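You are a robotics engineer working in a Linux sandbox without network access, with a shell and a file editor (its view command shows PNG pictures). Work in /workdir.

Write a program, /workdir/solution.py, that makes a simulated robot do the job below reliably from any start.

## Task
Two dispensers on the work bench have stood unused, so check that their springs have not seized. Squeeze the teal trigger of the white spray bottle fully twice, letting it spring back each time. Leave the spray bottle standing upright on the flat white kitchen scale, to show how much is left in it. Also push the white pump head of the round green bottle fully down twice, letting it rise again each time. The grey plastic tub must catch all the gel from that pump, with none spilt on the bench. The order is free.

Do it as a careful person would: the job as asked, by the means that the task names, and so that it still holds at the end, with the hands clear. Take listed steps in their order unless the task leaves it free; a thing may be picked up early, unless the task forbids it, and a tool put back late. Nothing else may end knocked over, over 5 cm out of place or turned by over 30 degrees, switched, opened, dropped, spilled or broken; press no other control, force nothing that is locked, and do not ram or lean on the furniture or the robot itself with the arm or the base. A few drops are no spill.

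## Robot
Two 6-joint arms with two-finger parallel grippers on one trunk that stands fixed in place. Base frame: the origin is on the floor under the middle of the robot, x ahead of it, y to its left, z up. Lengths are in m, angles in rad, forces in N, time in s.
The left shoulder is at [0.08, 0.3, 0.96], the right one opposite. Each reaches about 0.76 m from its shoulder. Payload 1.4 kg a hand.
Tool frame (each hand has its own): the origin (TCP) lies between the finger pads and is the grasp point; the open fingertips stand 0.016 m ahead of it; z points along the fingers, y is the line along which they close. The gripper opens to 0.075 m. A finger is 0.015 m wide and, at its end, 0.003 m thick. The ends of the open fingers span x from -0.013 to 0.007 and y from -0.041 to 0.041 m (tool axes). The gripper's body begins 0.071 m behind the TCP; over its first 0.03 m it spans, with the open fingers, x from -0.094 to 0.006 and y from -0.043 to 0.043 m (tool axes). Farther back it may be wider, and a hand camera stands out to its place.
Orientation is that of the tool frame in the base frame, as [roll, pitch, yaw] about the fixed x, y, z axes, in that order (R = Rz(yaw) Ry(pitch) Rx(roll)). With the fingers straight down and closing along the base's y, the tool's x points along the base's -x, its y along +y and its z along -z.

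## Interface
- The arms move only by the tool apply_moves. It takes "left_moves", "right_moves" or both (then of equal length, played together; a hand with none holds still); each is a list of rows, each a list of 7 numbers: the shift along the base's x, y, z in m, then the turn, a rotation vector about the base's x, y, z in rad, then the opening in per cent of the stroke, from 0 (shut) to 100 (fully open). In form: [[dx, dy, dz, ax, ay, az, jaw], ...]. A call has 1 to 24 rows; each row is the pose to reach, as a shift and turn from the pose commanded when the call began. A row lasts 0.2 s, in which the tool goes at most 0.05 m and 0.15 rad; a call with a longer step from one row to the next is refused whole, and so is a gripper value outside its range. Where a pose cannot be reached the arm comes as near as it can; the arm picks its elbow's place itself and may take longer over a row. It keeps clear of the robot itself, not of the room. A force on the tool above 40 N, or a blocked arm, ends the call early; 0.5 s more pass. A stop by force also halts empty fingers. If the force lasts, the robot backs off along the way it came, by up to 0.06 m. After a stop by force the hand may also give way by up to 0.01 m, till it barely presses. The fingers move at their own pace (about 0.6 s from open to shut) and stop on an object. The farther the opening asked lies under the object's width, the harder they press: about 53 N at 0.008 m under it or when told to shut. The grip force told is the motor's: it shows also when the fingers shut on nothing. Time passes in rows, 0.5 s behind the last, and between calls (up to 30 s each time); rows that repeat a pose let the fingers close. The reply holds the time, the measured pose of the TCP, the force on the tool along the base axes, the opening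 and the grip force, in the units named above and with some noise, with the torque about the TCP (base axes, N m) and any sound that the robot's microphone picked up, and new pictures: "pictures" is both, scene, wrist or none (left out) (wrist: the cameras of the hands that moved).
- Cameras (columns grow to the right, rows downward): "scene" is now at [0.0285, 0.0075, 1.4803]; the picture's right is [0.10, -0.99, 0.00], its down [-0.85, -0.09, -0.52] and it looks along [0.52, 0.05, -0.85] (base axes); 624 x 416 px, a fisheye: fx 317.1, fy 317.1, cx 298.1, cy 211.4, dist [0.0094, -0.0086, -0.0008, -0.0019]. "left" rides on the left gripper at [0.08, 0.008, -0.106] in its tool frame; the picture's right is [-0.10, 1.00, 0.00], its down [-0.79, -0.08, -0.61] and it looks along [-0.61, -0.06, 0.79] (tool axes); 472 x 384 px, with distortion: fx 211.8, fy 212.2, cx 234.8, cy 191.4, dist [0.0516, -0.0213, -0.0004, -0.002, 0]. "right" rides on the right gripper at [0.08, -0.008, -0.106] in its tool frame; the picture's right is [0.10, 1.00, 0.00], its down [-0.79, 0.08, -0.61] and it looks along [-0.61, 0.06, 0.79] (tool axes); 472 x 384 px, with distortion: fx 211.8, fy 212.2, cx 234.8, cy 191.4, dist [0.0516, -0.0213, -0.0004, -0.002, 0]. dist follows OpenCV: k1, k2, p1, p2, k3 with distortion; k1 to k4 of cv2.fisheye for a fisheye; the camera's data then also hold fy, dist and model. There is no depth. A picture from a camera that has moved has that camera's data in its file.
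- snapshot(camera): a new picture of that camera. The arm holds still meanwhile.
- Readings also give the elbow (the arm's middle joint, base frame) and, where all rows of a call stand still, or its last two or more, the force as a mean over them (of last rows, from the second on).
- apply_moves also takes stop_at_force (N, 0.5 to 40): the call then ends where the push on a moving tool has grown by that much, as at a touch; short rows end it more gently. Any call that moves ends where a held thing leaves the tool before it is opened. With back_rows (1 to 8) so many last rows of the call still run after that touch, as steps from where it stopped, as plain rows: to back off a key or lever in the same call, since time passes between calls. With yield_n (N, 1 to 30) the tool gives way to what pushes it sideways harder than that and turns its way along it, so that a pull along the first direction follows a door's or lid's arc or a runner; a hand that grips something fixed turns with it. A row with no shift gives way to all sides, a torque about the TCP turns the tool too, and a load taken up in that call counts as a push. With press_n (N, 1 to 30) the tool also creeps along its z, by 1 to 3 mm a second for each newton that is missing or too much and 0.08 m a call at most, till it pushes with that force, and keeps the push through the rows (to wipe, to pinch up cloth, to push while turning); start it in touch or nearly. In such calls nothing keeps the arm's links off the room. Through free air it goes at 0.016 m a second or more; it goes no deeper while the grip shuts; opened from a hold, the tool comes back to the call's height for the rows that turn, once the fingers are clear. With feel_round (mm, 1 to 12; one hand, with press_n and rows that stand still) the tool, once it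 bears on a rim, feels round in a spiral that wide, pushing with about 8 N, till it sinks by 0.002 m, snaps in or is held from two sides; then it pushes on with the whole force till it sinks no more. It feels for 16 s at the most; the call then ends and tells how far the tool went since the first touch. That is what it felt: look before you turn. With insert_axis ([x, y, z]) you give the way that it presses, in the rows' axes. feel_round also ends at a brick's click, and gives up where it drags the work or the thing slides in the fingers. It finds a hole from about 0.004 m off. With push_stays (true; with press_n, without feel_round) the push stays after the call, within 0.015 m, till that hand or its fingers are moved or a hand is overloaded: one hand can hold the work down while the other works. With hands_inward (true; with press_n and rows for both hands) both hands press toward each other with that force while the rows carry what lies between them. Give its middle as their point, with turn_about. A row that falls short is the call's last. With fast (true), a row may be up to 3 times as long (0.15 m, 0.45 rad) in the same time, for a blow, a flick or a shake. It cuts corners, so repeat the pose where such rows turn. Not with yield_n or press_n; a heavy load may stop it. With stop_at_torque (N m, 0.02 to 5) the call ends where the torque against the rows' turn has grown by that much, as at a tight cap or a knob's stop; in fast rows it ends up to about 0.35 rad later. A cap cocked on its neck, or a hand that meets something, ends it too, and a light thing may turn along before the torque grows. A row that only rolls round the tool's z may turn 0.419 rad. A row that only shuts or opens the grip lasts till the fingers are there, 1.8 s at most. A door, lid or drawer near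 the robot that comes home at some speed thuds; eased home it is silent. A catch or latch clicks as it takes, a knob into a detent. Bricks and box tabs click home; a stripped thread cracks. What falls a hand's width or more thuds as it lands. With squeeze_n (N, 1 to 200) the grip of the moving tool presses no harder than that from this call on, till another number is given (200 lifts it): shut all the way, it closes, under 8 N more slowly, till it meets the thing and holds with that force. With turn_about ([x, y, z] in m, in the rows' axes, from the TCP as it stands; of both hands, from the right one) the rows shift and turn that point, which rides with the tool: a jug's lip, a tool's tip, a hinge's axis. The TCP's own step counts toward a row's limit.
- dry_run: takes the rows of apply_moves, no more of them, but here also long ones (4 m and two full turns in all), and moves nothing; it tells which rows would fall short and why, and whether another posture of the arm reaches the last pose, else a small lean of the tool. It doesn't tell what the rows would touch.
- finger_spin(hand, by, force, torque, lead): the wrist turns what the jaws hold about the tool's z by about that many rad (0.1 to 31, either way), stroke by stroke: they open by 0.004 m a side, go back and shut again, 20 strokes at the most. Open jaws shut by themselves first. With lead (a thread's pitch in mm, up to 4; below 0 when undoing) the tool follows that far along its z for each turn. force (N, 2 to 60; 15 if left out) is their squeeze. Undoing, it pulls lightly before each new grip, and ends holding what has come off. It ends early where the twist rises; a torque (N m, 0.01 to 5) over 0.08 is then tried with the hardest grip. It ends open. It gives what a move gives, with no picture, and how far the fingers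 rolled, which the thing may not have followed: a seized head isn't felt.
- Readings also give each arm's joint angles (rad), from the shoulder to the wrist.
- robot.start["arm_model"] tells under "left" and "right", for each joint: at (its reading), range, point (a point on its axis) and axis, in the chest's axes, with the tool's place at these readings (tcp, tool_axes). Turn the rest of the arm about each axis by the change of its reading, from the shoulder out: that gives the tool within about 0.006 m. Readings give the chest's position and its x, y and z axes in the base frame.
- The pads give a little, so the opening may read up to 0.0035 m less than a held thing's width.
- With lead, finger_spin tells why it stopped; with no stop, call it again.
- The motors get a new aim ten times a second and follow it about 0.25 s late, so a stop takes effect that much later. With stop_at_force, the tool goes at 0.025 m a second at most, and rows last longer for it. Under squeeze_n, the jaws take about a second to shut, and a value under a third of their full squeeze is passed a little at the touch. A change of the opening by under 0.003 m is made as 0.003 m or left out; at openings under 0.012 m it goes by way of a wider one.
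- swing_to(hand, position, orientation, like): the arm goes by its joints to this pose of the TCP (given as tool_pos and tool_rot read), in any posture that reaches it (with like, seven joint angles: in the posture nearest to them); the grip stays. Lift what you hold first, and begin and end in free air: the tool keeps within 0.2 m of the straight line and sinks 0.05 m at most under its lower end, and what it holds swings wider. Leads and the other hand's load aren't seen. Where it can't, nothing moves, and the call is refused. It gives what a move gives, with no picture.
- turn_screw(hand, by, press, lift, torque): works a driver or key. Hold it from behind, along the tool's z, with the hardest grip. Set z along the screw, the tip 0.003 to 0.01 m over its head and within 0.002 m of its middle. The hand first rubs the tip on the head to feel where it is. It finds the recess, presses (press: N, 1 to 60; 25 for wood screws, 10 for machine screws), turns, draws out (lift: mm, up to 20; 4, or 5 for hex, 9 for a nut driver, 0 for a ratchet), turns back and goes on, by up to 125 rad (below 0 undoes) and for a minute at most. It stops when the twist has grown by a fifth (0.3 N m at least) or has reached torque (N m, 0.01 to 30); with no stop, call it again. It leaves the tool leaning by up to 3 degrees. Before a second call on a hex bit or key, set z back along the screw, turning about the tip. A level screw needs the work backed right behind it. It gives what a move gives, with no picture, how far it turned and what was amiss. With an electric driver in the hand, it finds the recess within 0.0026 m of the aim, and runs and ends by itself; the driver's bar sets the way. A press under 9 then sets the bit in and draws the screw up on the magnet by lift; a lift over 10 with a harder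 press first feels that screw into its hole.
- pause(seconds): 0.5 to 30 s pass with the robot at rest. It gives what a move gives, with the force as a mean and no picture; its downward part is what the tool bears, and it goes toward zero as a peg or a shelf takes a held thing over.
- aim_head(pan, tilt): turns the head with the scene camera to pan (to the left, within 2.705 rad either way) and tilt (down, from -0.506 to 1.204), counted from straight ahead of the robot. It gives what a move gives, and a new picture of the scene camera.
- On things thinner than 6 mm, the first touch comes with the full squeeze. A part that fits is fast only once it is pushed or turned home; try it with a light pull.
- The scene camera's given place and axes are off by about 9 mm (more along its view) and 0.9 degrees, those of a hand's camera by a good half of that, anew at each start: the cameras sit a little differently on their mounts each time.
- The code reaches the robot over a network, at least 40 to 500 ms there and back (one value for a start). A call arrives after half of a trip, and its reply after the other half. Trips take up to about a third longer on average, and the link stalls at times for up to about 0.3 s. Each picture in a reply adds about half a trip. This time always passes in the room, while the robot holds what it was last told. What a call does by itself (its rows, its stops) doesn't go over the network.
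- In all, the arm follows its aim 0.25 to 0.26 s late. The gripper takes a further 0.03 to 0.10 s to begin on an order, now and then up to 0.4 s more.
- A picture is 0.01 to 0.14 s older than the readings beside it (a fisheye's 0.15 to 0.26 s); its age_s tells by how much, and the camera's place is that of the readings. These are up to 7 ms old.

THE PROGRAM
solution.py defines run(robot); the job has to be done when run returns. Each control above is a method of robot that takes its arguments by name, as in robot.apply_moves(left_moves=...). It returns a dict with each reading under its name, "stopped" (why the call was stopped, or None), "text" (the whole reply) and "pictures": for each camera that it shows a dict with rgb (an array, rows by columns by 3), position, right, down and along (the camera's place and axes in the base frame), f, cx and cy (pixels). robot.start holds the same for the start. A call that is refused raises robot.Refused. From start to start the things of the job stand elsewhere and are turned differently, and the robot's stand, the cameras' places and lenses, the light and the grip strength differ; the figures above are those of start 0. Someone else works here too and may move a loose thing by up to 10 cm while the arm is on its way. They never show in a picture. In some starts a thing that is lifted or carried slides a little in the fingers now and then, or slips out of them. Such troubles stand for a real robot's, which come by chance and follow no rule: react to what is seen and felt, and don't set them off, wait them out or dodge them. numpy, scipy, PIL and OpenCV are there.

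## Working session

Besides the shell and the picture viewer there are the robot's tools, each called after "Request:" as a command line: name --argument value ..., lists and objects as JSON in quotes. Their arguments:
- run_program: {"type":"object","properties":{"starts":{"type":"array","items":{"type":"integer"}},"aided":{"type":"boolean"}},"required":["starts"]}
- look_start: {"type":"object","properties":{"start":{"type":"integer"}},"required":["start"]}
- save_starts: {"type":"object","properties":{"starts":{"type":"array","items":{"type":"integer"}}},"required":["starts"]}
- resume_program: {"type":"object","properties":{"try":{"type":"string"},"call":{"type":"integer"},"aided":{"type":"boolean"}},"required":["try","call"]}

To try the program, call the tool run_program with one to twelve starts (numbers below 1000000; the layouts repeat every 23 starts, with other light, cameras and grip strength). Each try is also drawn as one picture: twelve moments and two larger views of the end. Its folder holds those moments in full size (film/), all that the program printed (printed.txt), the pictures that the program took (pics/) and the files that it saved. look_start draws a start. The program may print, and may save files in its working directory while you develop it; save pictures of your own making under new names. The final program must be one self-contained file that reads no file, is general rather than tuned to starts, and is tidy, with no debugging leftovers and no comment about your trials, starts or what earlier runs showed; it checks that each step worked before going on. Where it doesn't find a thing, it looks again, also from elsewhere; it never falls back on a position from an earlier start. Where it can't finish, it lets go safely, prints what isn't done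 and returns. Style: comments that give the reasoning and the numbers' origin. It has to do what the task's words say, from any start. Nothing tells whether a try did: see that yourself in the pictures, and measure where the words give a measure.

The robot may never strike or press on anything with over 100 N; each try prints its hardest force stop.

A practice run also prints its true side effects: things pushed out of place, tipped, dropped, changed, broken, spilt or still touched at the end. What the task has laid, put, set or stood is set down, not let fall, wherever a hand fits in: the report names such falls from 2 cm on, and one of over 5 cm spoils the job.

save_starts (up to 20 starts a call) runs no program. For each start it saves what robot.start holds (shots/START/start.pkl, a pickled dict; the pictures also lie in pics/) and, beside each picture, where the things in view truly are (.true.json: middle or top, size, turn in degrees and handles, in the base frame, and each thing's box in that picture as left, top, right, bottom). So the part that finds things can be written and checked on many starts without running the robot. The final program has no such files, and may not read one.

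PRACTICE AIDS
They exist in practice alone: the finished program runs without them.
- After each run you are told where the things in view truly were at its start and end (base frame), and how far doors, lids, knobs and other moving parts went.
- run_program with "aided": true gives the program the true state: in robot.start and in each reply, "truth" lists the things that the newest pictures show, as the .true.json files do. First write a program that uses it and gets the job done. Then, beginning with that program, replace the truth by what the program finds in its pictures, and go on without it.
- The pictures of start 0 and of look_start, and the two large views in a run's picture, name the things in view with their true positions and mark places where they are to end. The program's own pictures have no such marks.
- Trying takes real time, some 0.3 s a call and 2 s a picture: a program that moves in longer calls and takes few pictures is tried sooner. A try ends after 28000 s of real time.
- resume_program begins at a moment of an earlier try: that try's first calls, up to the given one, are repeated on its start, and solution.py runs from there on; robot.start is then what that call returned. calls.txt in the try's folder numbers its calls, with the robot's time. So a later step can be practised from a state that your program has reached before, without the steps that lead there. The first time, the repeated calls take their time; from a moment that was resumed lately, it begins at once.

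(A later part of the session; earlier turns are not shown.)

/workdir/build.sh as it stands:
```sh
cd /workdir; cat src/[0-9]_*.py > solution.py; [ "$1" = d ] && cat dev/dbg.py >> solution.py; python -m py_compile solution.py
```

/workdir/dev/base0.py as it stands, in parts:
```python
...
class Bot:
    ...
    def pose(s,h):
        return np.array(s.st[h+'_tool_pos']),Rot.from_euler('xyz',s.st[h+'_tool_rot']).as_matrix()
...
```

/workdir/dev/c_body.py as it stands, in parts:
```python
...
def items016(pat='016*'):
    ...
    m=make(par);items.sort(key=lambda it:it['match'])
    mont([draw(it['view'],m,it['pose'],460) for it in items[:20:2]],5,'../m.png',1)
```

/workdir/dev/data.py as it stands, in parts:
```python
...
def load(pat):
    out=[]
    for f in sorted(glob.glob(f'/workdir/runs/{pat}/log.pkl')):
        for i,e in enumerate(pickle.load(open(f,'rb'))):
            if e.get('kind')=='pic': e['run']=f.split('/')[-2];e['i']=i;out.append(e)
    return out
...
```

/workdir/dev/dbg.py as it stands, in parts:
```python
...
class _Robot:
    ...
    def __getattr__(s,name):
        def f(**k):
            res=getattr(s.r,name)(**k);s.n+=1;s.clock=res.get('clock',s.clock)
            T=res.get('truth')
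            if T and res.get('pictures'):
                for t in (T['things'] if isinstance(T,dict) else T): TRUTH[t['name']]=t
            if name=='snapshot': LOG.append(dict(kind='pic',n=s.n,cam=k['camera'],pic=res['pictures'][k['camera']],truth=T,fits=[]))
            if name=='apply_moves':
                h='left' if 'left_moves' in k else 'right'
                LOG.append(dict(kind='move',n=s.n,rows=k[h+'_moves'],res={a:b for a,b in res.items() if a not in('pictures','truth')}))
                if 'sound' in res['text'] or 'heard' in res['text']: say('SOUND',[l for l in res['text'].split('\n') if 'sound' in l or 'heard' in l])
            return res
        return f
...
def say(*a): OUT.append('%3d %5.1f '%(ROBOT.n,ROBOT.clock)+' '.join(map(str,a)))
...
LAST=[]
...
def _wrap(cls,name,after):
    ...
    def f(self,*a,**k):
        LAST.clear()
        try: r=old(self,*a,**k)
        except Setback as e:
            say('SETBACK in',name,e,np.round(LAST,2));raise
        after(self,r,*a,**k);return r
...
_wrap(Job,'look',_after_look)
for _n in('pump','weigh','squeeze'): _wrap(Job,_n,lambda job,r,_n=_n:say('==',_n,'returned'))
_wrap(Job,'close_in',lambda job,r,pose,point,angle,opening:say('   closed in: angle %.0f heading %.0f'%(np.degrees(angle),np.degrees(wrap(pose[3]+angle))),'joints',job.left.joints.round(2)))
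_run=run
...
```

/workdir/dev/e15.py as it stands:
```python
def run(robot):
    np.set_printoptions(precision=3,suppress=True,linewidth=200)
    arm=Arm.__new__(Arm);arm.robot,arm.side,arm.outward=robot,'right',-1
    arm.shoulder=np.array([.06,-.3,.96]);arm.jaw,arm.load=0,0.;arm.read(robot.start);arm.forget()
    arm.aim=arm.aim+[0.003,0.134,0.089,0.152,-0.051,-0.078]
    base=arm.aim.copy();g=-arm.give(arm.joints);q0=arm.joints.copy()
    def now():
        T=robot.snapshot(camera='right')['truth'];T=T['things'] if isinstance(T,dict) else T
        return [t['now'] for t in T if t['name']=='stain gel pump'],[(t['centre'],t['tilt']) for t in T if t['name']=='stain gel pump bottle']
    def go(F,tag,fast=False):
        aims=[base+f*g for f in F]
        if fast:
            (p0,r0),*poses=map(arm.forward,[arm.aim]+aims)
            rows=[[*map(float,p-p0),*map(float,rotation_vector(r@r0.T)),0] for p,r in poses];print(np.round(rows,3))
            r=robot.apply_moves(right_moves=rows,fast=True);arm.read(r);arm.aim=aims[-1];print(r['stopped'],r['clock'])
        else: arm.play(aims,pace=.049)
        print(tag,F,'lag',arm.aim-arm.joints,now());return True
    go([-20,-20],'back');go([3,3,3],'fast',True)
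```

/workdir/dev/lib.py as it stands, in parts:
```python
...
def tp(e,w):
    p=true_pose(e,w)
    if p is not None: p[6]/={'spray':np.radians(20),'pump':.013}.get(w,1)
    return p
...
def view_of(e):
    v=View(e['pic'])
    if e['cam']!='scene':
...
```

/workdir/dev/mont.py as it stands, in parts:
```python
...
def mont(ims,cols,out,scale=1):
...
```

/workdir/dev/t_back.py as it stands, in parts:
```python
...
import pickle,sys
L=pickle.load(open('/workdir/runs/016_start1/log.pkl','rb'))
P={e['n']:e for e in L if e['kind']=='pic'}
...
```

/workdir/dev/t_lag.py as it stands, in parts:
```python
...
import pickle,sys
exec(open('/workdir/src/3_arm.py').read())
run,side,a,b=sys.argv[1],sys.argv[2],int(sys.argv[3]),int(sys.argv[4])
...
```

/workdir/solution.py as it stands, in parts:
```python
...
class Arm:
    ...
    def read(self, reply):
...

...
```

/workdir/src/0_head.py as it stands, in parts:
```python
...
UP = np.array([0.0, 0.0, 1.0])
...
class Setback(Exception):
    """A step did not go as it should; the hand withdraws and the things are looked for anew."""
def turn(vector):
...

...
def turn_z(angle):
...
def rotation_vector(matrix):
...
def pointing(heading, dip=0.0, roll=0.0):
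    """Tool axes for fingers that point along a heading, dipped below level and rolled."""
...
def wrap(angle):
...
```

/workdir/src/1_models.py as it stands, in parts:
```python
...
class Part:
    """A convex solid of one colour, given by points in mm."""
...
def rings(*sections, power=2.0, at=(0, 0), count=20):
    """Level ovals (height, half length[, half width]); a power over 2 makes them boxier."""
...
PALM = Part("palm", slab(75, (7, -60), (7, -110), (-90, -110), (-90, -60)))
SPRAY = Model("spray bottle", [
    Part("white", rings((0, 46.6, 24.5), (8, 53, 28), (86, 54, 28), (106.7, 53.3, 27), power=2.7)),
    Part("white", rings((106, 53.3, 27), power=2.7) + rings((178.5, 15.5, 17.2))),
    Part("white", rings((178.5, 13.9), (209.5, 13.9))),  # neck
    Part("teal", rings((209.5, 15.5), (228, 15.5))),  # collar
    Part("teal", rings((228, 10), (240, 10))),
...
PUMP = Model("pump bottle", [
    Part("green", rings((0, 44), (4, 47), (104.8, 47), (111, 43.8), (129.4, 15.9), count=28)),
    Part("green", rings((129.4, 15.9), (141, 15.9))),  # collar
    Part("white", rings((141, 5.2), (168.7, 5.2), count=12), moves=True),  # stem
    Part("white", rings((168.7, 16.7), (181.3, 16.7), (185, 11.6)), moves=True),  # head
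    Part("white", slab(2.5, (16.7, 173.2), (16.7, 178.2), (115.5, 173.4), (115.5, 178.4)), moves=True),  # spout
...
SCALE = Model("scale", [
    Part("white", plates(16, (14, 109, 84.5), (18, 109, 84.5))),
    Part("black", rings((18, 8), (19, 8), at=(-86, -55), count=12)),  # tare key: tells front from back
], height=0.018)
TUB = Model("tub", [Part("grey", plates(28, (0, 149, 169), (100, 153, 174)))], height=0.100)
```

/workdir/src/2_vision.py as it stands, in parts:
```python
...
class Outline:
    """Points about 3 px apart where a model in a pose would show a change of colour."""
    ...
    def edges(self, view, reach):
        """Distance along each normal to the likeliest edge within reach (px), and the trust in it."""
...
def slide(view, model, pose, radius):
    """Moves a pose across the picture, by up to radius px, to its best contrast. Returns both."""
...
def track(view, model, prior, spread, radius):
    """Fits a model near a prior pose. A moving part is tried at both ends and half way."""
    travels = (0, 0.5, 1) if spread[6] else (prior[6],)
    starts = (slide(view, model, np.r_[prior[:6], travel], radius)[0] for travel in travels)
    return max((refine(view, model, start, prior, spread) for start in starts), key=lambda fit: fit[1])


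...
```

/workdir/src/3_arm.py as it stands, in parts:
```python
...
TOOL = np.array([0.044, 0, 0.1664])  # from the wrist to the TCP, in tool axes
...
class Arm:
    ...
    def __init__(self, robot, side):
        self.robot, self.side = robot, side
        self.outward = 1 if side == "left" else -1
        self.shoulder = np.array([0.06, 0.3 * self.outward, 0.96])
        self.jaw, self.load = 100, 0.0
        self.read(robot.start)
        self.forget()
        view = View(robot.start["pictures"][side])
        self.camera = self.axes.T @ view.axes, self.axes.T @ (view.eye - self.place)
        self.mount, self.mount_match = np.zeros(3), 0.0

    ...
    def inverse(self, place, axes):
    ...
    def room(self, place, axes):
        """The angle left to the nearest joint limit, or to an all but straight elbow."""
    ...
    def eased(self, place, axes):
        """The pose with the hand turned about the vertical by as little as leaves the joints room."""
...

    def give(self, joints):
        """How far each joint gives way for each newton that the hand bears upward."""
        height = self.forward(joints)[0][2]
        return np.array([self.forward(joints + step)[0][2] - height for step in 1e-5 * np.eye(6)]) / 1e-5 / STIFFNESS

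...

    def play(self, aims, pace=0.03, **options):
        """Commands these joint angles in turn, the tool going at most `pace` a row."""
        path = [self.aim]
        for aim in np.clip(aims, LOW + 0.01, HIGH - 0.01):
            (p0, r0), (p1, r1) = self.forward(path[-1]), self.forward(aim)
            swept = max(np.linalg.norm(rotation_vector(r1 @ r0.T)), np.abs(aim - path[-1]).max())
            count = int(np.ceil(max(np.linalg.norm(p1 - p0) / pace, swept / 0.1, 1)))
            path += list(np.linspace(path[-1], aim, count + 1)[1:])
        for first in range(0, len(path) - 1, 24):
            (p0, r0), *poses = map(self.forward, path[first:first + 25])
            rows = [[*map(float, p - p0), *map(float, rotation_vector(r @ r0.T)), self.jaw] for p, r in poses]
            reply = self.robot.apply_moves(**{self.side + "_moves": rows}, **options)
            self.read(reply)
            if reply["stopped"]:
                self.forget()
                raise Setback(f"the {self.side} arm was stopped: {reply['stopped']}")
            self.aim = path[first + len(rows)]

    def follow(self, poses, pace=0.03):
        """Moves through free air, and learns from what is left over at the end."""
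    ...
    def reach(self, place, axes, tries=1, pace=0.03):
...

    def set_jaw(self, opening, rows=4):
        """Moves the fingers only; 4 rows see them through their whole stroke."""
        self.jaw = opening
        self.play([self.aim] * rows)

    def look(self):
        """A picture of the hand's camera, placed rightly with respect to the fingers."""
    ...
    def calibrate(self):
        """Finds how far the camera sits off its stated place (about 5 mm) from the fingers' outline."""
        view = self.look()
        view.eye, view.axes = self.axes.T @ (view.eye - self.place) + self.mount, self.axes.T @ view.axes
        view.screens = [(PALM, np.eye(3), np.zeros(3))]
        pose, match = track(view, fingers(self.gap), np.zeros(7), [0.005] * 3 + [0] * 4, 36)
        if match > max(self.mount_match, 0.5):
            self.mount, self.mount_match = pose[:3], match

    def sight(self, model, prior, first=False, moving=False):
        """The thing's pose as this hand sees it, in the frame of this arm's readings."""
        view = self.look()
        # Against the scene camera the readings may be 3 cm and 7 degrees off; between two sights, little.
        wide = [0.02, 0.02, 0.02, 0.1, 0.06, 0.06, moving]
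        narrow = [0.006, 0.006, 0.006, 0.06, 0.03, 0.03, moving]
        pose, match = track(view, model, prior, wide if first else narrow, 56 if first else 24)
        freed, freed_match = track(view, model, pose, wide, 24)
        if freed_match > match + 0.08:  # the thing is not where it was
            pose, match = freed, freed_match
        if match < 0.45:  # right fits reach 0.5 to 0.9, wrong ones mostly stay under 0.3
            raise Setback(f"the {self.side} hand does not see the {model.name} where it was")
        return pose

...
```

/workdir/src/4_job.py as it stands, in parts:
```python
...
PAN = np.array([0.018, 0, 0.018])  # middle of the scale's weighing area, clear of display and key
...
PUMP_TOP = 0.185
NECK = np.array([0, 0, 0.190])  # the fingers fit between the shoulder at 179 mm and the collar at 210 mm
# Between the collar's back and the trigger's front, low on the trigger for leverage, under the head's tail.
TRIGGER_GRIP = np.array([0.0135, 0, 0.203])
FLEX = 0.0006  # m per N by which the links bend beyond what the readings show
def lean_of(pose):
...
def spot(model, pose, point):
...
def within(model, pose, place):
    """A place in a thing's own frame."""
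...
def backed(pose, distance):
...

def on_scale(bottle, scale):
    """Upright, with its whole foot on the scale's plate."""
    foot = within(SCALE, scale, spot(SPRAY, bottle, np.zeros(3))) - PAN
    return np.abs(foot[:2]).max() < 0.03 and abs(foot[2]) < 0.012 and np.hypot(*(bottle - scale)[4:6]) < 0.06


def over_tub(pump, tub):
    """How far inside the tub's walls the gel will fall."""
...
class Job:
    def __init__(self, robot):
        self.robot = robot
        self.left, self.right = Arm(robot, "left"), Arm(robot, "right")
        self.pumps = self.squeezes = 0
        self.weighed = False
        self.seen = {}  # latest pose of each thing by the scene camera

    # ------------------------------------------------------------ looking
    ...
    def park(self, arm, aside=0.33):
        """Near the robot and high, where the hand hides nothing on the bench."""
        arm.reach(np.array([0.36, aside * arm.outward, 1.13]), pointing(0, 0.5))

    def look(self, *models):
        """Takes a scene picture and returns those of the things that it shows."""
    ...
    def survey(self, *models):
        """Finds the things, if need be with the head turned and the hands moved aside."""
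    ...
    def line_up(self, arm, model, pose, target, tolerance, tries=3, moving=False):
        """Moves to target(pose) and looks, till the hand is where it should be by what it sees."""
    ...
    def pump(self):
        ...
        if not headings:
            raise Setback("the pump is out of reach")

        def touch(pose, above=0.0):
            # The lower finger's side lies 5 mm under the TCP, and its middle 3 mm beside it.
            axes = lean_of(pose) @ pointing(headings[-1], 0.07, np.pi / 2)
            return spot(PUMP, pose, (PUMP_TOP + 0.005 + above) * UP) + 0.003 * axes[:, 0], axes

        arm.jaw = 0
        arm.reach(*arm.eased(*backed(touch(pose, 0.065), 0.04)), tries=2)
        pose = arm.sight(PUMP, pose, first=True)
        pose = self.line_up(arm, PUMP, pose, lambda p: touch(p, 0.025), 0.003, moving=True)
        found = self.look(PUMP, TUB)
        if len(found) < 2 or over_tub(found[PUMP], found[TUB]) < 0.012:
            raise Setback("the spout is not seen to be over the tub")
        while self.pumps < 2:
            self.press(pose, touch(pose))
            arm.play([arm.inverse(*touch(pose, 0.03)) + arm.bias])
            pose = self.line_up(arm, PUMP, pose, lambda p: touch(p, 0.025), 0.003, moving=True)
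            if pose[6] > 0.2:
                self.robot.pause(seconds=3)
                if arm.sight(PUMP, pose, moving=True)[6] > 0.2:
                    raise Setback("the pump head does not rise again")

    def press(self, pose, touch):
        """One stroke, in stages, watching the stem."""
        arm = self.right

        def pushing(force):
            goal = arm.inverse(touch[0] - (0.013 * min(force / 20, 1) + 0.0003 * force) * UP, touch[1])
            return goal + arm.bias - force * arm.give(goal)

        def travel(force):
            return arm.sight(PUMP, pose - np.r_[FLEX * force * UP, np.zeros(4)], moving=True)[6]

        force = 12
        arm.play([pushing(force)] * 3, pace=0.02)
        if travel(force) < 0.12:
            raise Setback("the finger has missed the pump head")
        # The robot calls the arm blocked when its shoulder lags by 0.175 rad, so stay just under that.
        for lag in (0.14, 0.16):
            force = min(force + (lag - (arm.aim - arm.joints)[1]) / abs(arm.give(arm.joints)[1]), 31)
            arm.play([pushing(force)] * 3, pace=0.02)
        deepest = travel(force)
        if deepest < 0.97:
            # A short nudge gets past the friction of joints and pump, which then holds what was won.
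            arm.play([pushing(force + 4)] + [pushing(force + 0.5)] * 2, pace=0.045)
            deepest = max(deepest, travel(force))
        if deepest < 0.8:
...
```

Request:
resume_program --try "016_start1" --call 21 --aided true

```text
start 1: the program ran to its end; ended at 31 s after 4 calls; force stops 0; side effects: dosing stain is still touched; picture: runs/019_start1/film.png
truly, at the start (base frame, m): spray bottle middle [0.511, 0.033, 0.995], turned 171.0 degrees; kitchen scale pan top [0.598, 0.26, 0.878], turned -90.0 degrees; stain gel pump middle [0.642, -0.15, 1.038], slid to -0.0 (shut 0.0, open 0.013); kitchen scale middle [0.58, 0.26, 0.869], turned -90.0 degrees; drip tub middle [0.62, -0.2, 0.91], turned 90.0 degrees; stain gel pump bottle middle [0.62, -0.15, 0.934], turned 90.0 degrees; sponge middle [0.75, 0.32, 0.876]; soap end middle [0.78, 0.13, 0.867], turned 60.0 degrees; face cloth middle [0.58, 0.679, 0.863], its own corners [[0.671, 0.572, 0.863], [0.688, 0.768, 0.863], [0.492, 0.783, 0.863], [0.472, 0.59, 0.864]], 100% lying open
truly, at the end (base frame, m): spray bottle trigger middle [0.548, 0.027, 1.085], turned to -0.0 degrees (shut 0.0, open 20.0); spray bottle middle [0.511, 0.033, 0.995], turned 171.0 degrees; kitchen scale pan top [0.598, 0.26, 0.878], turned -90.0 degrees; stain gel pump middle [0.641, -0.151, 1.027], slid to 0.011 (shut 0.0, open 0.013); stain gel pump bottle middle [0.619, -0.15, 0.934], turned 89.0 degrees; drip tub middle [0.62, -0.2, 0.91], turned 90.0 degrees; bobble remover middle [0.89, -0.07, 0.914], turned -90.0 degrees; soap end middle [0.81, 0.06, 0.863], turned 110.0 degrees; kitchen scale middle [0.58, 0.26, 0.869], turned -90.0 degrees; knitted wool mat middle [0.928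, -0.228, 0.863], its own corners [[1.019, -0.325, 0.863], [1.011, -0.128, 0.863], [0.842, -0.133, 0.863], [0.85, -0.33, 0.863]], 100% lying open; soap end middle [0.78, 0.13, 0.867], turned 60.0 degrees; button blank dish middle [0.91, -0.44, 0.867], turned -90.0 degrees
truly, parts that move: stain gel pump slides from 0 (shut) to 13 (open) mm: -0 at the start, -0 to 11 on the way, 11 at the end; spray bottle trigger turns from 0 (shut) to 20 (open) degrees: -0 at the start, -0 to -0 on the way, -0 at the end
back [-20, -20] lag [ 0.003  0.032  0.029  0.001 -0.011 -0.011] ([0.0015], [([0.62, -0.15, 0.934], 0)])
[[-0.008 -0.001 -0.125 -0.045  0.328 -0.047  0.   ]
 [-0.008 -0.001 -0.125 -0.045  0.328 -0.047  0.   ]
 [-0.008 -0.001 -0.125 -0.045  0.328 -0.047  0.   ]]
None 30.7
fast [3, 3, 3] lag [ 0.002  0.173  0.064  0.19  -0.033 -0.089] ([0.011], [([0.619, -0.15, 0.934], 0)])
```

```bash
cd /workdir; python - <<'E'
s=open('dev/e15.py').read()
s=s[:s.index("    go([-20,-20]")]+'''    for top in(3,4.5):
        arm.jaw=0;go([-20,-20],'back');go([0,0],'a');go([top,top],'static')
        for j in(10,20,30,40):
            arm.jaw=j
            try: go([top,top],'jaw %d'%j)
            except Setback as e: print(e,now());return
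'''
open('dev/e15.py','w').write(s)
E
cat src/[0-3]_*.py dev/e15.py > solution.py
```

```text
(no output)
```

Request:
resume_program --try "016_start1" --call 21 --aided true

```text
start 1: the program ran to its end; ended at 50 s after 28 calls; force stops 0; side effects: dosing stain is still touched; picture: runs/020_start1/film.png
truly, at the start (base frame, m): spray bottle middle [0.511, 0.033, 0.995], turned 171.0 degrees; kitchen scale pan top [0.598, 0.26, 0.878], turned -90.0 degrees; stain gel pump middle [0.642, -0.15, 1.038], slid to -0.0 (shut 0.0, open 0.013); kitchen scale middle [0.58, 0.26, 0.869], turned -90.0 degrees; drip tub middle [0.62, -0.2, 0.91], turned 90.0 degrees; stain gel pump bottle middle [0.62, -0.15, 0.934], turned 90.0 degrees; sponge middle [0.75, 0.32, 0.876]; soap end middle [0.78, 0.13, 0.867], turned 60.0 degrees; face cloth middle [0.58, 0.679, 0.863], its own corners [[0.671, 0.572, 0.863], [0.688, 0.768, 0.863], [0.492, 0.783, 0.863], [0.472, 0.59, 0.864]], 100% lying open
truly, at the end (base frame, m): spray bottle trigger middle [0.548, 0.027, 1.085], turned to -0.0 degrees (shut 0.0, open 20.0); spray bottle middle [0.511, 0.033, 0.995], turned 171.0 degrees; kitchen scale pan top [0.598, 0.26, 0.878], turned -90.0 degrees; stain gel pump middle [0.641, -0.15, 1.025], slid to 0.013 (shut 0.0, open 0.013); stain gel pump bottle middle [0.62, -0.15, 0.934], turned 90.0 degrees; drip tub middle [0.62, -0.2, 0.91], turned 90.0 degrees; bobble remover middle [0.89, -0.07, 0.914], turned -90.0 degrees; kitchen scale middle [0.58, 0.26, 0.869], turned -90.0 degrees; soap end middle [0.81, 0.06, 0.863], turned 110.0 degrees; knitted wool mat middle [0.928, -0.228, 0.863], its own corners [[1.019, -0.325, 0.863],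 [1.011, -0.128, 0.863], [0.842, -0.133, 0.863], [0.85, -0.33, 0.863]], 100% lying open; soap end middle [0.78, 0.13, 0.867], turned 60.0 degrees
truly, parts that move: stain gel pump slides from 0 (shut) to 13 (open) mm: -0 at the start, -0 to 13 on the way, 13 at the end; spray bottle trigger turns from 0 (shut) to 20 (open) degrees: -0 at the start, -0 to -0 on the way, -0 at the end
back [-20, -20] lag [ 0.003  0.032  0.029  0.001 -0.011 -0.011] ([0.0015], [([0.62, -0.15, 0.934], 0)])
a [0, 0] lag [ 0.002  0.134  0.084  0.17  -0.052 -0.092] ([0.0102], [([0.62, -0.15, 0.934], 0)])
static [3, 3] lag [ 0.002  0.152  0.091  0.189 -0.056 -0.098] ([0.0115], [([0.62, -0.15, 0.934], 0)])
jaw 10 [3, 3] lag [ 0.002  0.152  0.105  0.173 -0.059 -0.093] ([0.0114], [([0.62, -0.15, 0.934], 0)])
jaw 20 [3, 3] lag [ 0.002  0.158  0.101  0.187 -0.056 -0.101] ([0.0121], [([0.62, -0.15, 0.934], 0)])
jaw 30 [3, 3] lag [ 0.002  0.159  0.109  0.18  -0.059 -0.095] ([0.0127], [([0.62, -0.15, 0.934], 0)])
jaw 40 [3, 3] lag [ 0.001  0.168  0.102  0.195 -0.052 -0.108] ([0.0129], [([0.62, -0.15, 0.934], 0)])
back [-20, -20] lag [ 0.005  0.036  0.006  0.048 -0.012 -0.027] ([0.0027], [([0.62, -0.15, 0.934], 0)])
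a [0, 0] lag [ 0.003  0.133  0.078  0.179 -0.054 -0.096] ([0.0108], [([0.62, -0.15, 0.934], 0)])
static [4.5, 4.5] lag [ 0.004  0.16   0.096  0.192 -0.061 -0.101] ([0.0121], [([0.62, -0.15, 0.934], 0)])
jaw 10 [4.5, 4.5] lag [ 0.004  0.165  0.093  0.203 -0.056 -0.11 ] ([0.0126], [([0.62, -0.15, 0.934], 0)])
jaw 20 [4.5, 4.5] lag [ 0.003  0.169  0.094  0.211 -0.056 -0.114] ([0.013], [([0.62, -0.15, 0.934], 0)])
jaw 30 [4.5, 4.5] lag [ 0.003  0.171  0.101  0.212 -0.059 -0.114] ([0.013], [([0.62, -0.15, 0.934], 0)])
jaw 40 [4.5, 4.5] lag [ 0.002  0.173  0.104  0.214 -0.059 -0.117] ([0.013], [([0.62, -0.15, 0.934], 0)])
```

```bash
cd /workdir; python - <<'E'
import pickle
L=pickle.load(open('runs/016_start1/log.pkl','rb'))
r=[e for e in L if e['n']==171][0]['res'];print([k for k in r],r.get('heard'))
s=open('src/1_models.py').read()
a=s.index('    Part("white", rings((0, 46.6');b=s.index('    Part("teal", rings((209.5')
s=s[:a]+'''    Part("white", rings((0, 46.6, 24.5), (8, 53, 28), (86, 54.2, 28.8), (106.4, 53.1, 28.8), power=2.3)),
    Part("white", rings((106.4, 53.1, 28.8), (125, 43.3, 24.5), (145, 33.3, 19.8), power=2.3)),  # shoulder
    Part("white", rings((145, 33.3, 19.8), power=2.3) + rings((165, 22.5, 20.2), (183, 13.4, 14.5))),
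    Part("white", rings((183, 13.6), (209.5, 13.6))),  # neck
'''+s[b:]
open('src/1_models.py','w').write(s)
s=open('src/2_vision.py').read()
s=s.replace('''    """Fits a model near a prior pose. A moving part is tried at both ends and half way."""
    travels = (0, 0.5, 1) if spread[6] else (prior[6],)
    starts = (slide(view, model, np.r_[prior[:6], travel], radius)[0] for travel in travels)
''','''    """Fits a model at or near a prior pose. A moving part is tried at both ends and half way."""
    travels = (0, 0.5, 1) if spread[6] else (prior[6],)
    starts = [prior] + [slide(view, model, np.r_[prior[:6], travel], radius)[0] for travel in travels]
''')
open('src/2_vision.py','w').write(s)
s=open('src/3_arm.py').read()
s=s.replace("view.screens = [(PALM, np.eye(3), np.zeros(3))]","view.screens = [(PALM, np.eye(3), 0.02 * UP)]  # also over the fingers' roots, which are no plain wedges")
open('src/3_arm.py','w').write(s)
E
cd dev; cat > t_body.py <<'E'
from c_body import *
E=[e for e in load('009*')+load('013*') if e['cam']=='left' and e['tag'] in('spray','spray in','squeeze') and tp(e,'spray') is not None][::3]
items=[dict(view=view_of(e),prior=tp(e,'spray'),e=e,spread=[.008,.008,.008,.06,.06,.06,.06]) for e in E]+items016()
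import time;t=time.time()
for it in items: it['pose'],it['match']=track(it['view'],SPRAY,it['prior'],it['spread'],24 if 'n' in it['e'] else 40)
print((time.time()-t)/len(items),np.mean([it['match'] for it in items]),np.sort([it['match'] for it in items])[:30]*10)
for it in items:
    e=it['e']
    if 50<e.get('n',0)<125 or e.get('n',0)>230: print(e['n'],'%.2f'%it['match'],((it['pose']-tp(e,'spray'))[:6]*1000+[0,0,0,0,0,0]).round())
E
python t_body.py; cat t_search.py
```

```text
['stopped', 'text', 'clock', 'left_tool_pos', 'left_tool_rot', 'left_ft_force', 'left_mean force', 'left_torque', 'left_finger_gap', 'left_grasp_force', 'left_joint angles', 'left_elbow', 'right_tool_pos', 'right_tool_rot', 'right_ft_force', 'right_mean force', 'right_torque', 'right_finger_gap', 'right_grasp_force', 'right_joint angles', 'right_elbow', "left joints allow a turn about the tool's z of", 'chest position', 'chest axes', 'head pan, tilt', 'heard'] click
0.21540586243976245 0.6952639289362215 [1.8 4.  4.3 4.4 4.8 4.8 4.9 5.1 5.3 5.3 5.4 5.4 5.6 5.8 5.8 5.9 5.9 5.9 5.9 6.  6.  6.1 6.1 6.2 6.3 6.3 6.3 6.4 6.4 6.4]
51 0.81 [-11.  -1.   4.  12. -72.  12.]
54 0.64 [ -9.   2.   3.  13. -69.  21.]
57 0.72 [ -9.   2.   5.   9. -71.  20.]
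60 0.43 [ -7.   0.   5. -17. -72.  28.]
68 0.89 [-11.   1.   6.   6. -69.  18.]
71 0.77 [ -9.   0.   5.  17. -73.   5.]
74 0.63 [ -9.   2.   3.  19. -70.  21.]
77 0.62 [ -4.  -0.   4.  18. -73.  60.]
80 0.67 [-10.   1.   4.  12. -70.  22.]
83 0.49 [ -4.   1.   5. -15. -72.  43.]
91 0.86 [-12.  -1.   6.   1. -71.  15.]
94 0.77 [-10.   1.   4.  14. -73.  12.]
97 0.66 [-10.   2.   3.  15. -71.  21.]
100 0.67 [ -8.   2.   6.  12. -73.  20.]
102 0.59 [ -9.   1.   2.   2. -66.  55.]
105 0.44 [ -4.   2.   5. -25. -78.  45.]
112 0.86 [-12.  -1.   5.   8. -70.  15.]
115 0.80 [-11.  -0.   4.  14. -73.   9.]
118 0.68 [-11.   2.   2.  16. -70.  25.]
120 0.64 [-10.   2.   2.   8. -69.  33.]
123 0.48 [ -6.   0.   5. -30. -73.  33.]
233 0.77 [-9.  7.  2. -7.  2. 15.]
236 0.59 [-9.  6. -1. -4. 25. 29.]
238 0.58 [-10.   7.  -4.  -4.  26.  25.]
241 0.59 [ -9.   7.  -3. -11.  21.  28.]
243 0.63 [-10.   7.  -0. -10.  -2.  17.]
248 0.59 [ -8.   8.   4. -11.  -6.  27.]
from lib import *
import time,sys
E=[e for e in load('009*')+load('013*') if e['cam']=='scene' and e['tag']=='park']
seen={}
for e in E: seen.setdefault(e['run'],e)
E=list(seen.values())
if len(sys.argv)>1: E=[e for e in starts() if e['cam']=='scene' and int(e['run'])>22]
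for e in E:
    v=view_of(e);out=[];t0=time.time()
    for w,m,base,c,size in(('spray',SPRAY,.86,'teal',.04),('pump',PUMP,.864,'green',.08),('scale',SCALE,.86,'white',.17),('tub',TUB,.86,'grey',.3)):
        p,mt=search(v,m,base,c,size);t=tp(e,w)
        if t is None: out.append('%s none %.2f'%(w,mt));continue
        if mt>.6:v.screens+=m.solids(p)
        out.append('%s %s %4.0f %.2f'%(w,((p-t)[:3]*1000).round().astype(int),np.degrees(wrap(p[3]-t[3])),mt))
    print(e['run'],' | '.join(out),'%.1fs'%(time.time()-t0),flush=True)
```

```bash
cd /workdir/dev; cat > t_b2.py <<'E'
from c_body import *
I={it['e']['n']:it for it in items016()}
ims=[]
for n in(60,83,105,77,238,243):
    it=I[n];p,m=track(it['view'],SPRAY,it['prior'],it['spread'],24)
    l=Outline(it['view'],SPRAY,p);off,tr=l.edges(it['view'],2)
    v=it['view'];s=2.6;im=cv2.resize(v.rgb.astype(np.uint8),None,fx=s,fy=s,interpolation=cv2.INTER_CUBIC)
    for q,o,t in zip(l.pixels,off,tr): cv2.circle(im,tuple(map(int,(q+.5)*s)),2,(0,255,0) if t>.4 and abs(o)<1 else (255,0,0) if t>.4 else (0,0,255),-1)
    ims.append(im[::-1,::-1][150:,330:830])
mont(ims[:4],4,'../m.png')
E
python t_b2.py
```

```text
(no output)
```

View /workdir/m.png

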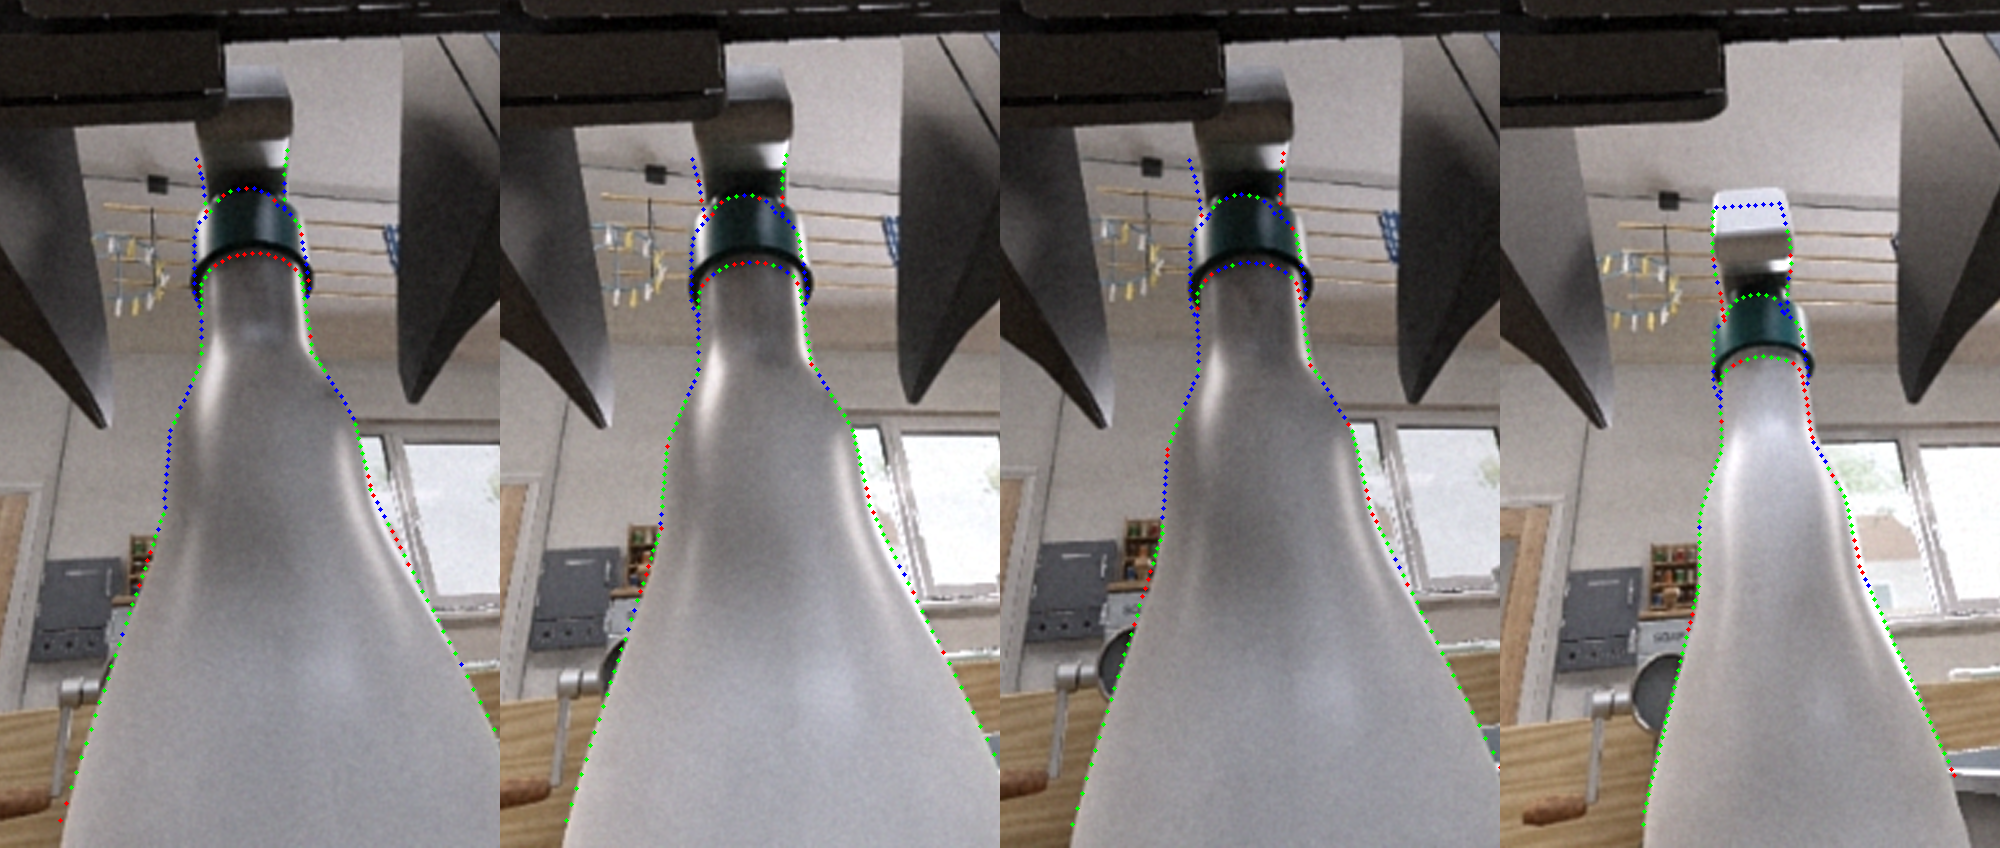

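```bash
cd /workdir; python - <<'E'
s=open('src/3_arm.py').read()
s=s.replace("narrow = [0.006, 0.006, 0.006, 0.06, 0.03, 0.03, moving]","narrow = [0.005, 0.005, 0.005, 0.06, 0.015, 0.015, moving]")
s=s.replace("if match < 0.45:  # right fits reach 0.5 to 0.9, wrong ones mostly stay under 0.3","if match < 0.36:  # right fits reach 0.45 (white on white) to 0.95, wrong ones stay under 0.3")
s=s.replace('''        """Commands these joint angles in turn, the tool going at most `pace` a row."""
        path = [self.aim]''','''        """Commands these joint angles in turn, the tool going at most `pace` a row. Returns what was heard."""
        path, heard = [self.aim], ""''')
s=s.replace("def play(self, aims, pace=0.03, **options):","def play(self, aims, pace=0.03):")
s=s.replace(''' rows}, **options)
            self.read(reply)
''',''' rows})
            self.read(reply)
            heard += str(reply.get("heard", ""))
''')
s=s.replace('''            self.aim = path[first + len(rows)]
''','''            self.aim = path[first + len(rows)]
        return heard
''')
s=s.replace('''        self.play([self.aim] * rows)
''','''        return self.play([self.aim] * rows)
''')
s=s.replace('''    def give(self, joints):''','''    def crosswise(self, place):
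        """The heading at which a level hand lies 1.2 rad across the forearm, pointing inward.

        The wrist bears about 1.7 N m. Across the forearm a load's lever on it is 0.13 m, not 0.24 m.
        """
        x, y = (place - self.shoulder)[:2]
        return np.arctan2(y, x) + self.outward * (np.arcsin(TOOL[2] * np.sin(1.2) / np.hypot(x, y)) - 1.2)

    def give(self, joints):''')
s=s.replace('''    def set_jaw(self''','''    def relax(self):
        """Stops pushing or pulling: commands the place where the arm is."""
        self.load = 0.0
        self.play([self.joints + self.bias], pace=0.015)

    def set_jaw(self''')
open('src/3_arm.py','w').write(s)

s=open('src/4_job.py').read()
s=s.replace("# the fingers fit between the shoulder at 179 mm and the collar at 210 mm","# the fingers fit between the shoulder at 183 mm and the collar at 210 mm")
s=s.replace('''def on_scale(bottle, scale):
    """Upright, with its whole foot on the scale's plate."""
    foot = within(SCALE, scale, spot(SPRAY, bottle, np.zeros(3))) - PAN
    return np.abs(foot[:2]).max() < 0.03 and abs(foot[2]) < 0.012 and np.hypot(*(bottle - scale)[4:6]) < 0.06
''','''def on_scale(bottle, scale):
    """Upright, with its whole foot (93 mm long) on the weighing area (140 mm wide)."""
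    foot = within(SCALE, scale, spot(SPRAY, bottle, np.zeros(3))) - PAN
    return np.abs(foot[:2]).max() < 0.023 and np.hypot(*(bottle - scale)[4:6]) < 0.08
''')
s=s.replace('''        self.weighed = False
        self.seen = {}''','''        self.weighed = False
        self.tried = []  # headings from which the spray bottle's neck was approached in vain
        self.seen = {}''')
s=s[:s.index("        arm.jaw = 0\n        arm.reach(*arm.eased(*backed(touch")]+'''        arm.jaw = 0
        arm.reach(*arm.eased(*backed(touch(pose, 0.065), 0.04)), tries=2)
        pose = arm.sight(PUMP, pose, first=True)
        pose = self.line_up(arm, PUMP, pose, lambda p: touch(p, 0.025), 0.003, moving=True)
        while self.pumps < 2:
            found = self.look(PUMP, TUB)
            if len(found) < 2 or over_tub(found[PUMP], found[TUB]) < 0.012:
                raise Setback("the spout is not seen to be over the tub")
            self.press(pose, touch(pose))
            arm.jaw = 0
            arm.play([arm.inverse(*touch(pose, 0.03)) + arm.bias])
            pose = self.line_up(arm, PUMP, pose, lambda p: touch(p, 0.025), 0.003, moving=True)
            if pose[6] > 0.2:
                self.robot.pause(seconds=3)
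                if arm.sight(PUMP, pose, moving=True)[6] > 0.2:
                    raise Setback("the pump head does not rise again")

    def press(self, pose, touch):
        """One stroke, in stages, watching the stem."""
        arm = self.right

        def push(force):
            goal = arm.inverse(touch[0] - (0.013 * min(force / 20, 1) + 0.0003 * force) * UP, touch[1])
            arm.play([goal + arm.bias - force * arm.give(goal)] * 3, pace=0.02)
            return arm.sight(PUMP, pose - np.r_[FLEX * force * UP, np.zeros(4)], moving=True)[6]

        force = 12
        depth = push(force)
        if depth < 0.12:
            raise Setback("the finger has missed the pump head")
        try:
            # The arm counts as blocked when its shoulder lags by 0.175 rad, so stay under that. Opening
            # the jaws then drives the lower finger on, while the shoulder's friction helps to hold.
            for lag, opening in ((0.135, 0), (0.157, 0), (0.157, 20), (0.157, 40), (0.157, 55)):
                lagging = (arm.aim - arm.joints)[1]
                if depth > 0.99 or lagging > 0.169:
                    break
                force = min(force + max(lag - lagging, 0) / abs(arm.give(arm.joints)[1]), 29)
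                arm.jaw = opening
                depth = push(force)
        finally:
            self.pumps += depth > 0.85  # within 2 mm of the stop: a further stroke would be a third dose
        if depth <= 0.85:
            raise Setback("the pump head did not go all the way down")

    # ------------------------------------------------------------ the spray bottle

    def spray_step(self):
        """Does what is next for the spray bottle, or confirms that it stands on the scale, squeezed."""
        bottle, scale = self.survey(SPRAY, SCALE)
        self.weighed = on_scale(bottle, scale)
        if self.weighed and self.squeezes >= 2:
            return
        grip = spot(SPRAY, bottle, TRIGGER_GRIP)
        ease, angle = max((self.ease_of(grip, bottle[3] + side), side) for side in (-np.pi / 2, np.pi / 2))
        ready, self.weighed = self.weighed and ease > 0.05, False
        if ready:
            self.squeeze(bottle, angle)
        else:
            self.weigh(bottle)

    def ease_of(self, place, heading):
        """Joint room of the left arm over the last 4 cm to a level grip, less if its camera nears the tub."""
        pose = place, pointing(heading)
        ease = min(self.left.room(*pose), self.left.room(*backed(pose, 0.04)), 0.3)
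        for distance in (0.1, 0.18) if TUB in self.seen else ():  # the camera hangs as low as the rim
            beside = (np.abs(within(TUB, self.seen[TUB], backed(pose, distance)[0])[:2]) - [0.153, 0.174]).max()
            ease = min(ease, 8 * (beside - 0.02))
        return ease

    def close_in(self, pose, point, angle, opening, tolerance):
        """Brings the open left hand round a point of the spray bottle, level and at an angle from the nozzle."""
        arm = self.left

        def target(pose, back=0.0, dip=0.0):
            return backed((spot(SPRAY, pose, point), lean_of(pose) @ pointing(pose[3] + angle, dip)), back)

        arm.jaw = opening
        arm.reach(*arm.eased(*target(pose, 0.125, 0.25)), tries=2)  # dipped, as the camera looks upward
        pose = arm.sight(SPRAY, pose, first=True)
        pose = self.line_up(arm, SPRAY, pose, lambda p: target(p, 0.075, 0.08), 0.006)
        pose = self.line_up(arm, SPRAY, pose, lambda p: target(p, 0.04), tolerance)
        return self.line_up(arm, SPRAY, pose, target, tolerance), target

    def grasp(self, bottle):
        """Shuts the left hand on the neck, from behind, in front or a side. Returns the opening used."""
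        arm, neck = self.left, spot(SPRAY, bottle, NECK)

        def merit(angle):
            heading, skew = bottle[3] + angle, abs(wrap(4 * angle)) / 4
            repeats = sum(abs(wrap(heading - old)) < 0.4 for old in self.tried)
            return (self.ease_of(neck, heading) - 0.5 * skew - 0.1 * repeats
                    - 0.1 * abs(wrap(heading - arm.crosswise(neck))))

        angle = max((k * np.pi / 2 + skew for k in range(4) for skew in np.linspace(-0.3, 0.3, 9)), key=merit)
        if self.ease_of(neck, bottle[3] + angle) < -0.15:
            raise Setback("the spray bottle is out of reach")
        # From the side, one finger has to pass between neck and trigger: 50 mm leave 11 mm each way.
        opening = 66 if abs(np.sin(angle)) > 0.7 else 100
        self.tried.append(bottle[3] + angle)
        self.close_in(bottle, NECK, angle, opening, 0.003)
        arm.set_jaw(0)
        if not 0.022 < arm.gap < 0.037:  # the neck is 27 mm thick, the collar 31 mm
            arm.set_jaw(opening)
            raise Setback("the fingers have not shut on the bottle's neck")
        self.tried.pop()
        return opening

    def carry(self, shift, tilt=np.eye(3)):
        """Moves the held bottle in a straight line, the hand ending crosswise, and notes where it should be."""
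        arm = self.left
        place, axes = arm.place, arm.axes
        turned = wrap(arm.crosswise(place + shift) - np.arctan2(axes[1, 2], axes[0, 2]))
        shares = np.linspace(0, 1, int(max(np.linalg.norm(shift) / 0.02, abs(turned) / 0.07)) + 2)[1:]
        way = [(place + share * shift, turn_z(share * turned) @ tilt @ axes) for share in shares]
        arm.follow(way, pace=0.02)
        if arm.load:
            arm.reach(*way[-1], tries=2, pace=0.012)
        self.seen[SPRAY] = self.seen[SPRAY] + np.r_[arm.place - place, turned, rotation_vector(tilt)[:2], 0]

    def weigh(self, bottle):
        """Takes the bottle by its neck and stands it on the scale, keeping it low all the way."""
        arm = self.left
        opening = self.grasp(bottle)
        free_bias, floor = arm.bias.copy(), arm.place[2]
        try:
            self.carry(np.zeros(3))  # turned while it still stands, as the straight wrist cannot lift it
            arm.load = 6.0  # a first guess; the arm's sag tells the rest
            clearance = 0.016
            rise = spot(SCALE, self.seen[SCALE], PAN)[2] - spot(SPRAY, bottle, np.zeros(3))[2]
            self.carry((np.clip(rise, 0, 0.018) + clearance + FLEX * arm.load) * UP)
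            for _ in range(6):
                # Bottle and scale in one picture: the camera's own error drops out.
                if SPRAY not in self.look(SPRAY, SCALE):
                    raise Setback("the spray bottle is not seen in the hand")
                bottle, scale = self.seen[SPRAY], self.seen[SCALE]
                shift = spot(SCALE, scale, PAN + NECK + clearance * UP) - spot(SPRAY, bottle, NECK)
                tilt = np.r_[(scale - bottle)[4:6], 0]
                if np.linalg.norm(shift[:2]) < 0.008 and np.linalg.norm(tilt) < 0.04:
                    floor = arm.place[2] + shift[2] - clearance
                    break
                self.carry(shift * ([0, 0, 1] if shift[2] > 0.008 else [1, 1, shift[2] > 0]), turn(tilt))
        finally:
            self.set_down(floor, free_bias)
            arm.set_jaw(opening)

    def set_down(self, floor, free_bias):
        """Lowers the hand to a height and then stops bearing the weight: the soft joints do the rest."""
        arm = self.left
        if arm.gap > 0.02:
            goal = arm.inverse(np.r_[arm.place[:2], floor - FLEX * arm.load], arm.axes)
            arm.play([goal + arm.bias + 0.7 * arm.load * arm.give(goal), goal + free_bias, goal + free_bias], pace=0.01)
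        arm.bias = free_bias
        arm.relax()

    def squeeze(self, bottle, angle):
        """Squeezes the trigger against the collar, from the side."""
        arm = self.left
        # With the bottle 5 mm beyond the TCP, the slanting fingers just pass under the head's tail.
        point = TRIGGER_GRIP - 0.005 * turn_z(angle)[:, 0]
        pose, target = self.close_in(bottle, point, angle, 100, 0.0022)
        while self.squeezes < 2:
            if np.linalg.norm(rotation_vector(target(pose)[1] @ arm.axes.T)) > 0.15:
                raise Setback("the fingers are askew to the trigger")
            # Collar and trigger span 62 mm at rest and about 50 mm at the stop. Asking for 41 mm gives
            # the full grip, yet does not spin the bottle should the trigger slip off.
            try:
                full = "click" in arm.set_jaw(55)
                full = full or arm.gap < 0.055 and arm.sight(SPRAY, pose, moving=True)[6] > 0.85
                self.squeezes += full
            finally:
                arm.set_jaw(100)
            pose = arm.sight(SPRAY, pose, moving=True)
            if not full:
                raise Setback("the trigger did not go all the way")
            if pose[6] > 0.4:
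                raise Setback("the trigger does not spring back")
            if self.squeezes < 2:
                pose = self.line_up(arm, SPRAY, np.r_[pose[:6], 0], target, 0.0022)

    # ------------------------------------------------------------ leaving

    def withdraw(self, arm):
        """Takes a hand out the way it came, and parks it."""
        if arm is self.right:
            arm.relax()
            arm.follow([arm.eased(*backed((arm.place + 0.04 * UP, arm.axes), 0.03))])
        else:
            arm.follow([arm.eased(*backed((arm.place, arm.axes), d)) for d in (0.03, 0.06, 0.09)], pace=0.02)
        self.park(arm)

    def attempt(self, step, arm):
        """Runs a step and leaves the hand clear, however the step went."""
        for action in (step, lambda: arm.parked or self.withdraw(arm)):
            try:
                action()
            except (Setback, self.robot.Refused) as setback:
                print("setback:", setback)


def run(robot):
    job = Job(robot)
    job.attempt(job.prepare, job.left)
    for _ in range(5):
        if job.pumps < 2:
            job.attempt(job.pump, job.right)
    for _ in range(12):
        if not (job.weighed and job.squeezes >= 2):
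            job.attempt(job.spray_step, job.left)
    undone = [text for text, done in ((f"the pump was pushed {job.pumps} of 2 times", job.pumps >= 2),
                                      (f"the trigger was squeezed {job.squeezes} of 2 times", job.squeezes >= 2),
                                      ("the spray bottle was not seen on the scale", job.weighed)) if not done]
    print("not done: " + "; ".join(undone) if undone else "done")
'''
s=s.replace('''        arm.reach(np.array([0.36, aside * arm.outward, 1.13]), pointing(0, 0.5))
''','''        arm.reach(np.array([0.36, aside * arm.outward, 1.13]), pointing(0, 0.5))
        arm.parked = True
''')
open('src/4_job.py','w').write(s)
s=open('src/3_arm.py').read()
s=s.replace("self.jaw, self.load = 100, 0.0\n","self.jaw, self.load, self.parked = 100, 0.0, True\n")
s=s.replace('''        path, heard = [self.aim], ""
''','''        path, heard, self.parked = [self.aim], "", False
''')
open('src/3_arm.py','w').write(s)
s=open('dev/dbg.py').read()
s=s.replace("lambda job,r,pose,point,angle,opening:","lambda job,r,pose,point,angle,*a:")
s=s.replace("for _n in('pump','weigh','squeeze')","_wrap(Job,'carry',lambda job,r,*a:say('   carried',a[0].round(3),'load %.1f'%job.left.load,'lag',(job.left.aim-job.left.joints).round(3),'q',job.left.joints.round(2),'z %.3f gap %.1f'%(job.left.place[2],1000*job.left.gap)))\n_wrap(Job,'set_down',lambda job,r,*a:say('   set down: floor %.3f z %.3f'%(a[0],job.left.place[2])))\n_wrap(Arm,'set_jaw',lambda arm,r,*a:say('   jaw',a[0],'gap %.1f'%(1000*arm.gap),r))\nfor _n in('pump','weigh','squeeze')")
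s=s.replace("say('SETBACK in',name,e,np.round(LAST,2));raise","\n            if not hasattr(e,'told'): e.told=1;say('SETBACK in',name,e,np.round(LAST,2))\n            raise")
s=s.replace("if 'sound' in res['text'] or 'heard' in res['text']: say('SOUND',[l for l in res['text'].split('\\n') if 'sound' in l or 'heard' in l])","if res.get('heard','click')!='click': say('SOUND',res['heard'])")
open('dev/dbg.py','w').write(s)
E
sh build.sh d
```

```text
(no output)
```

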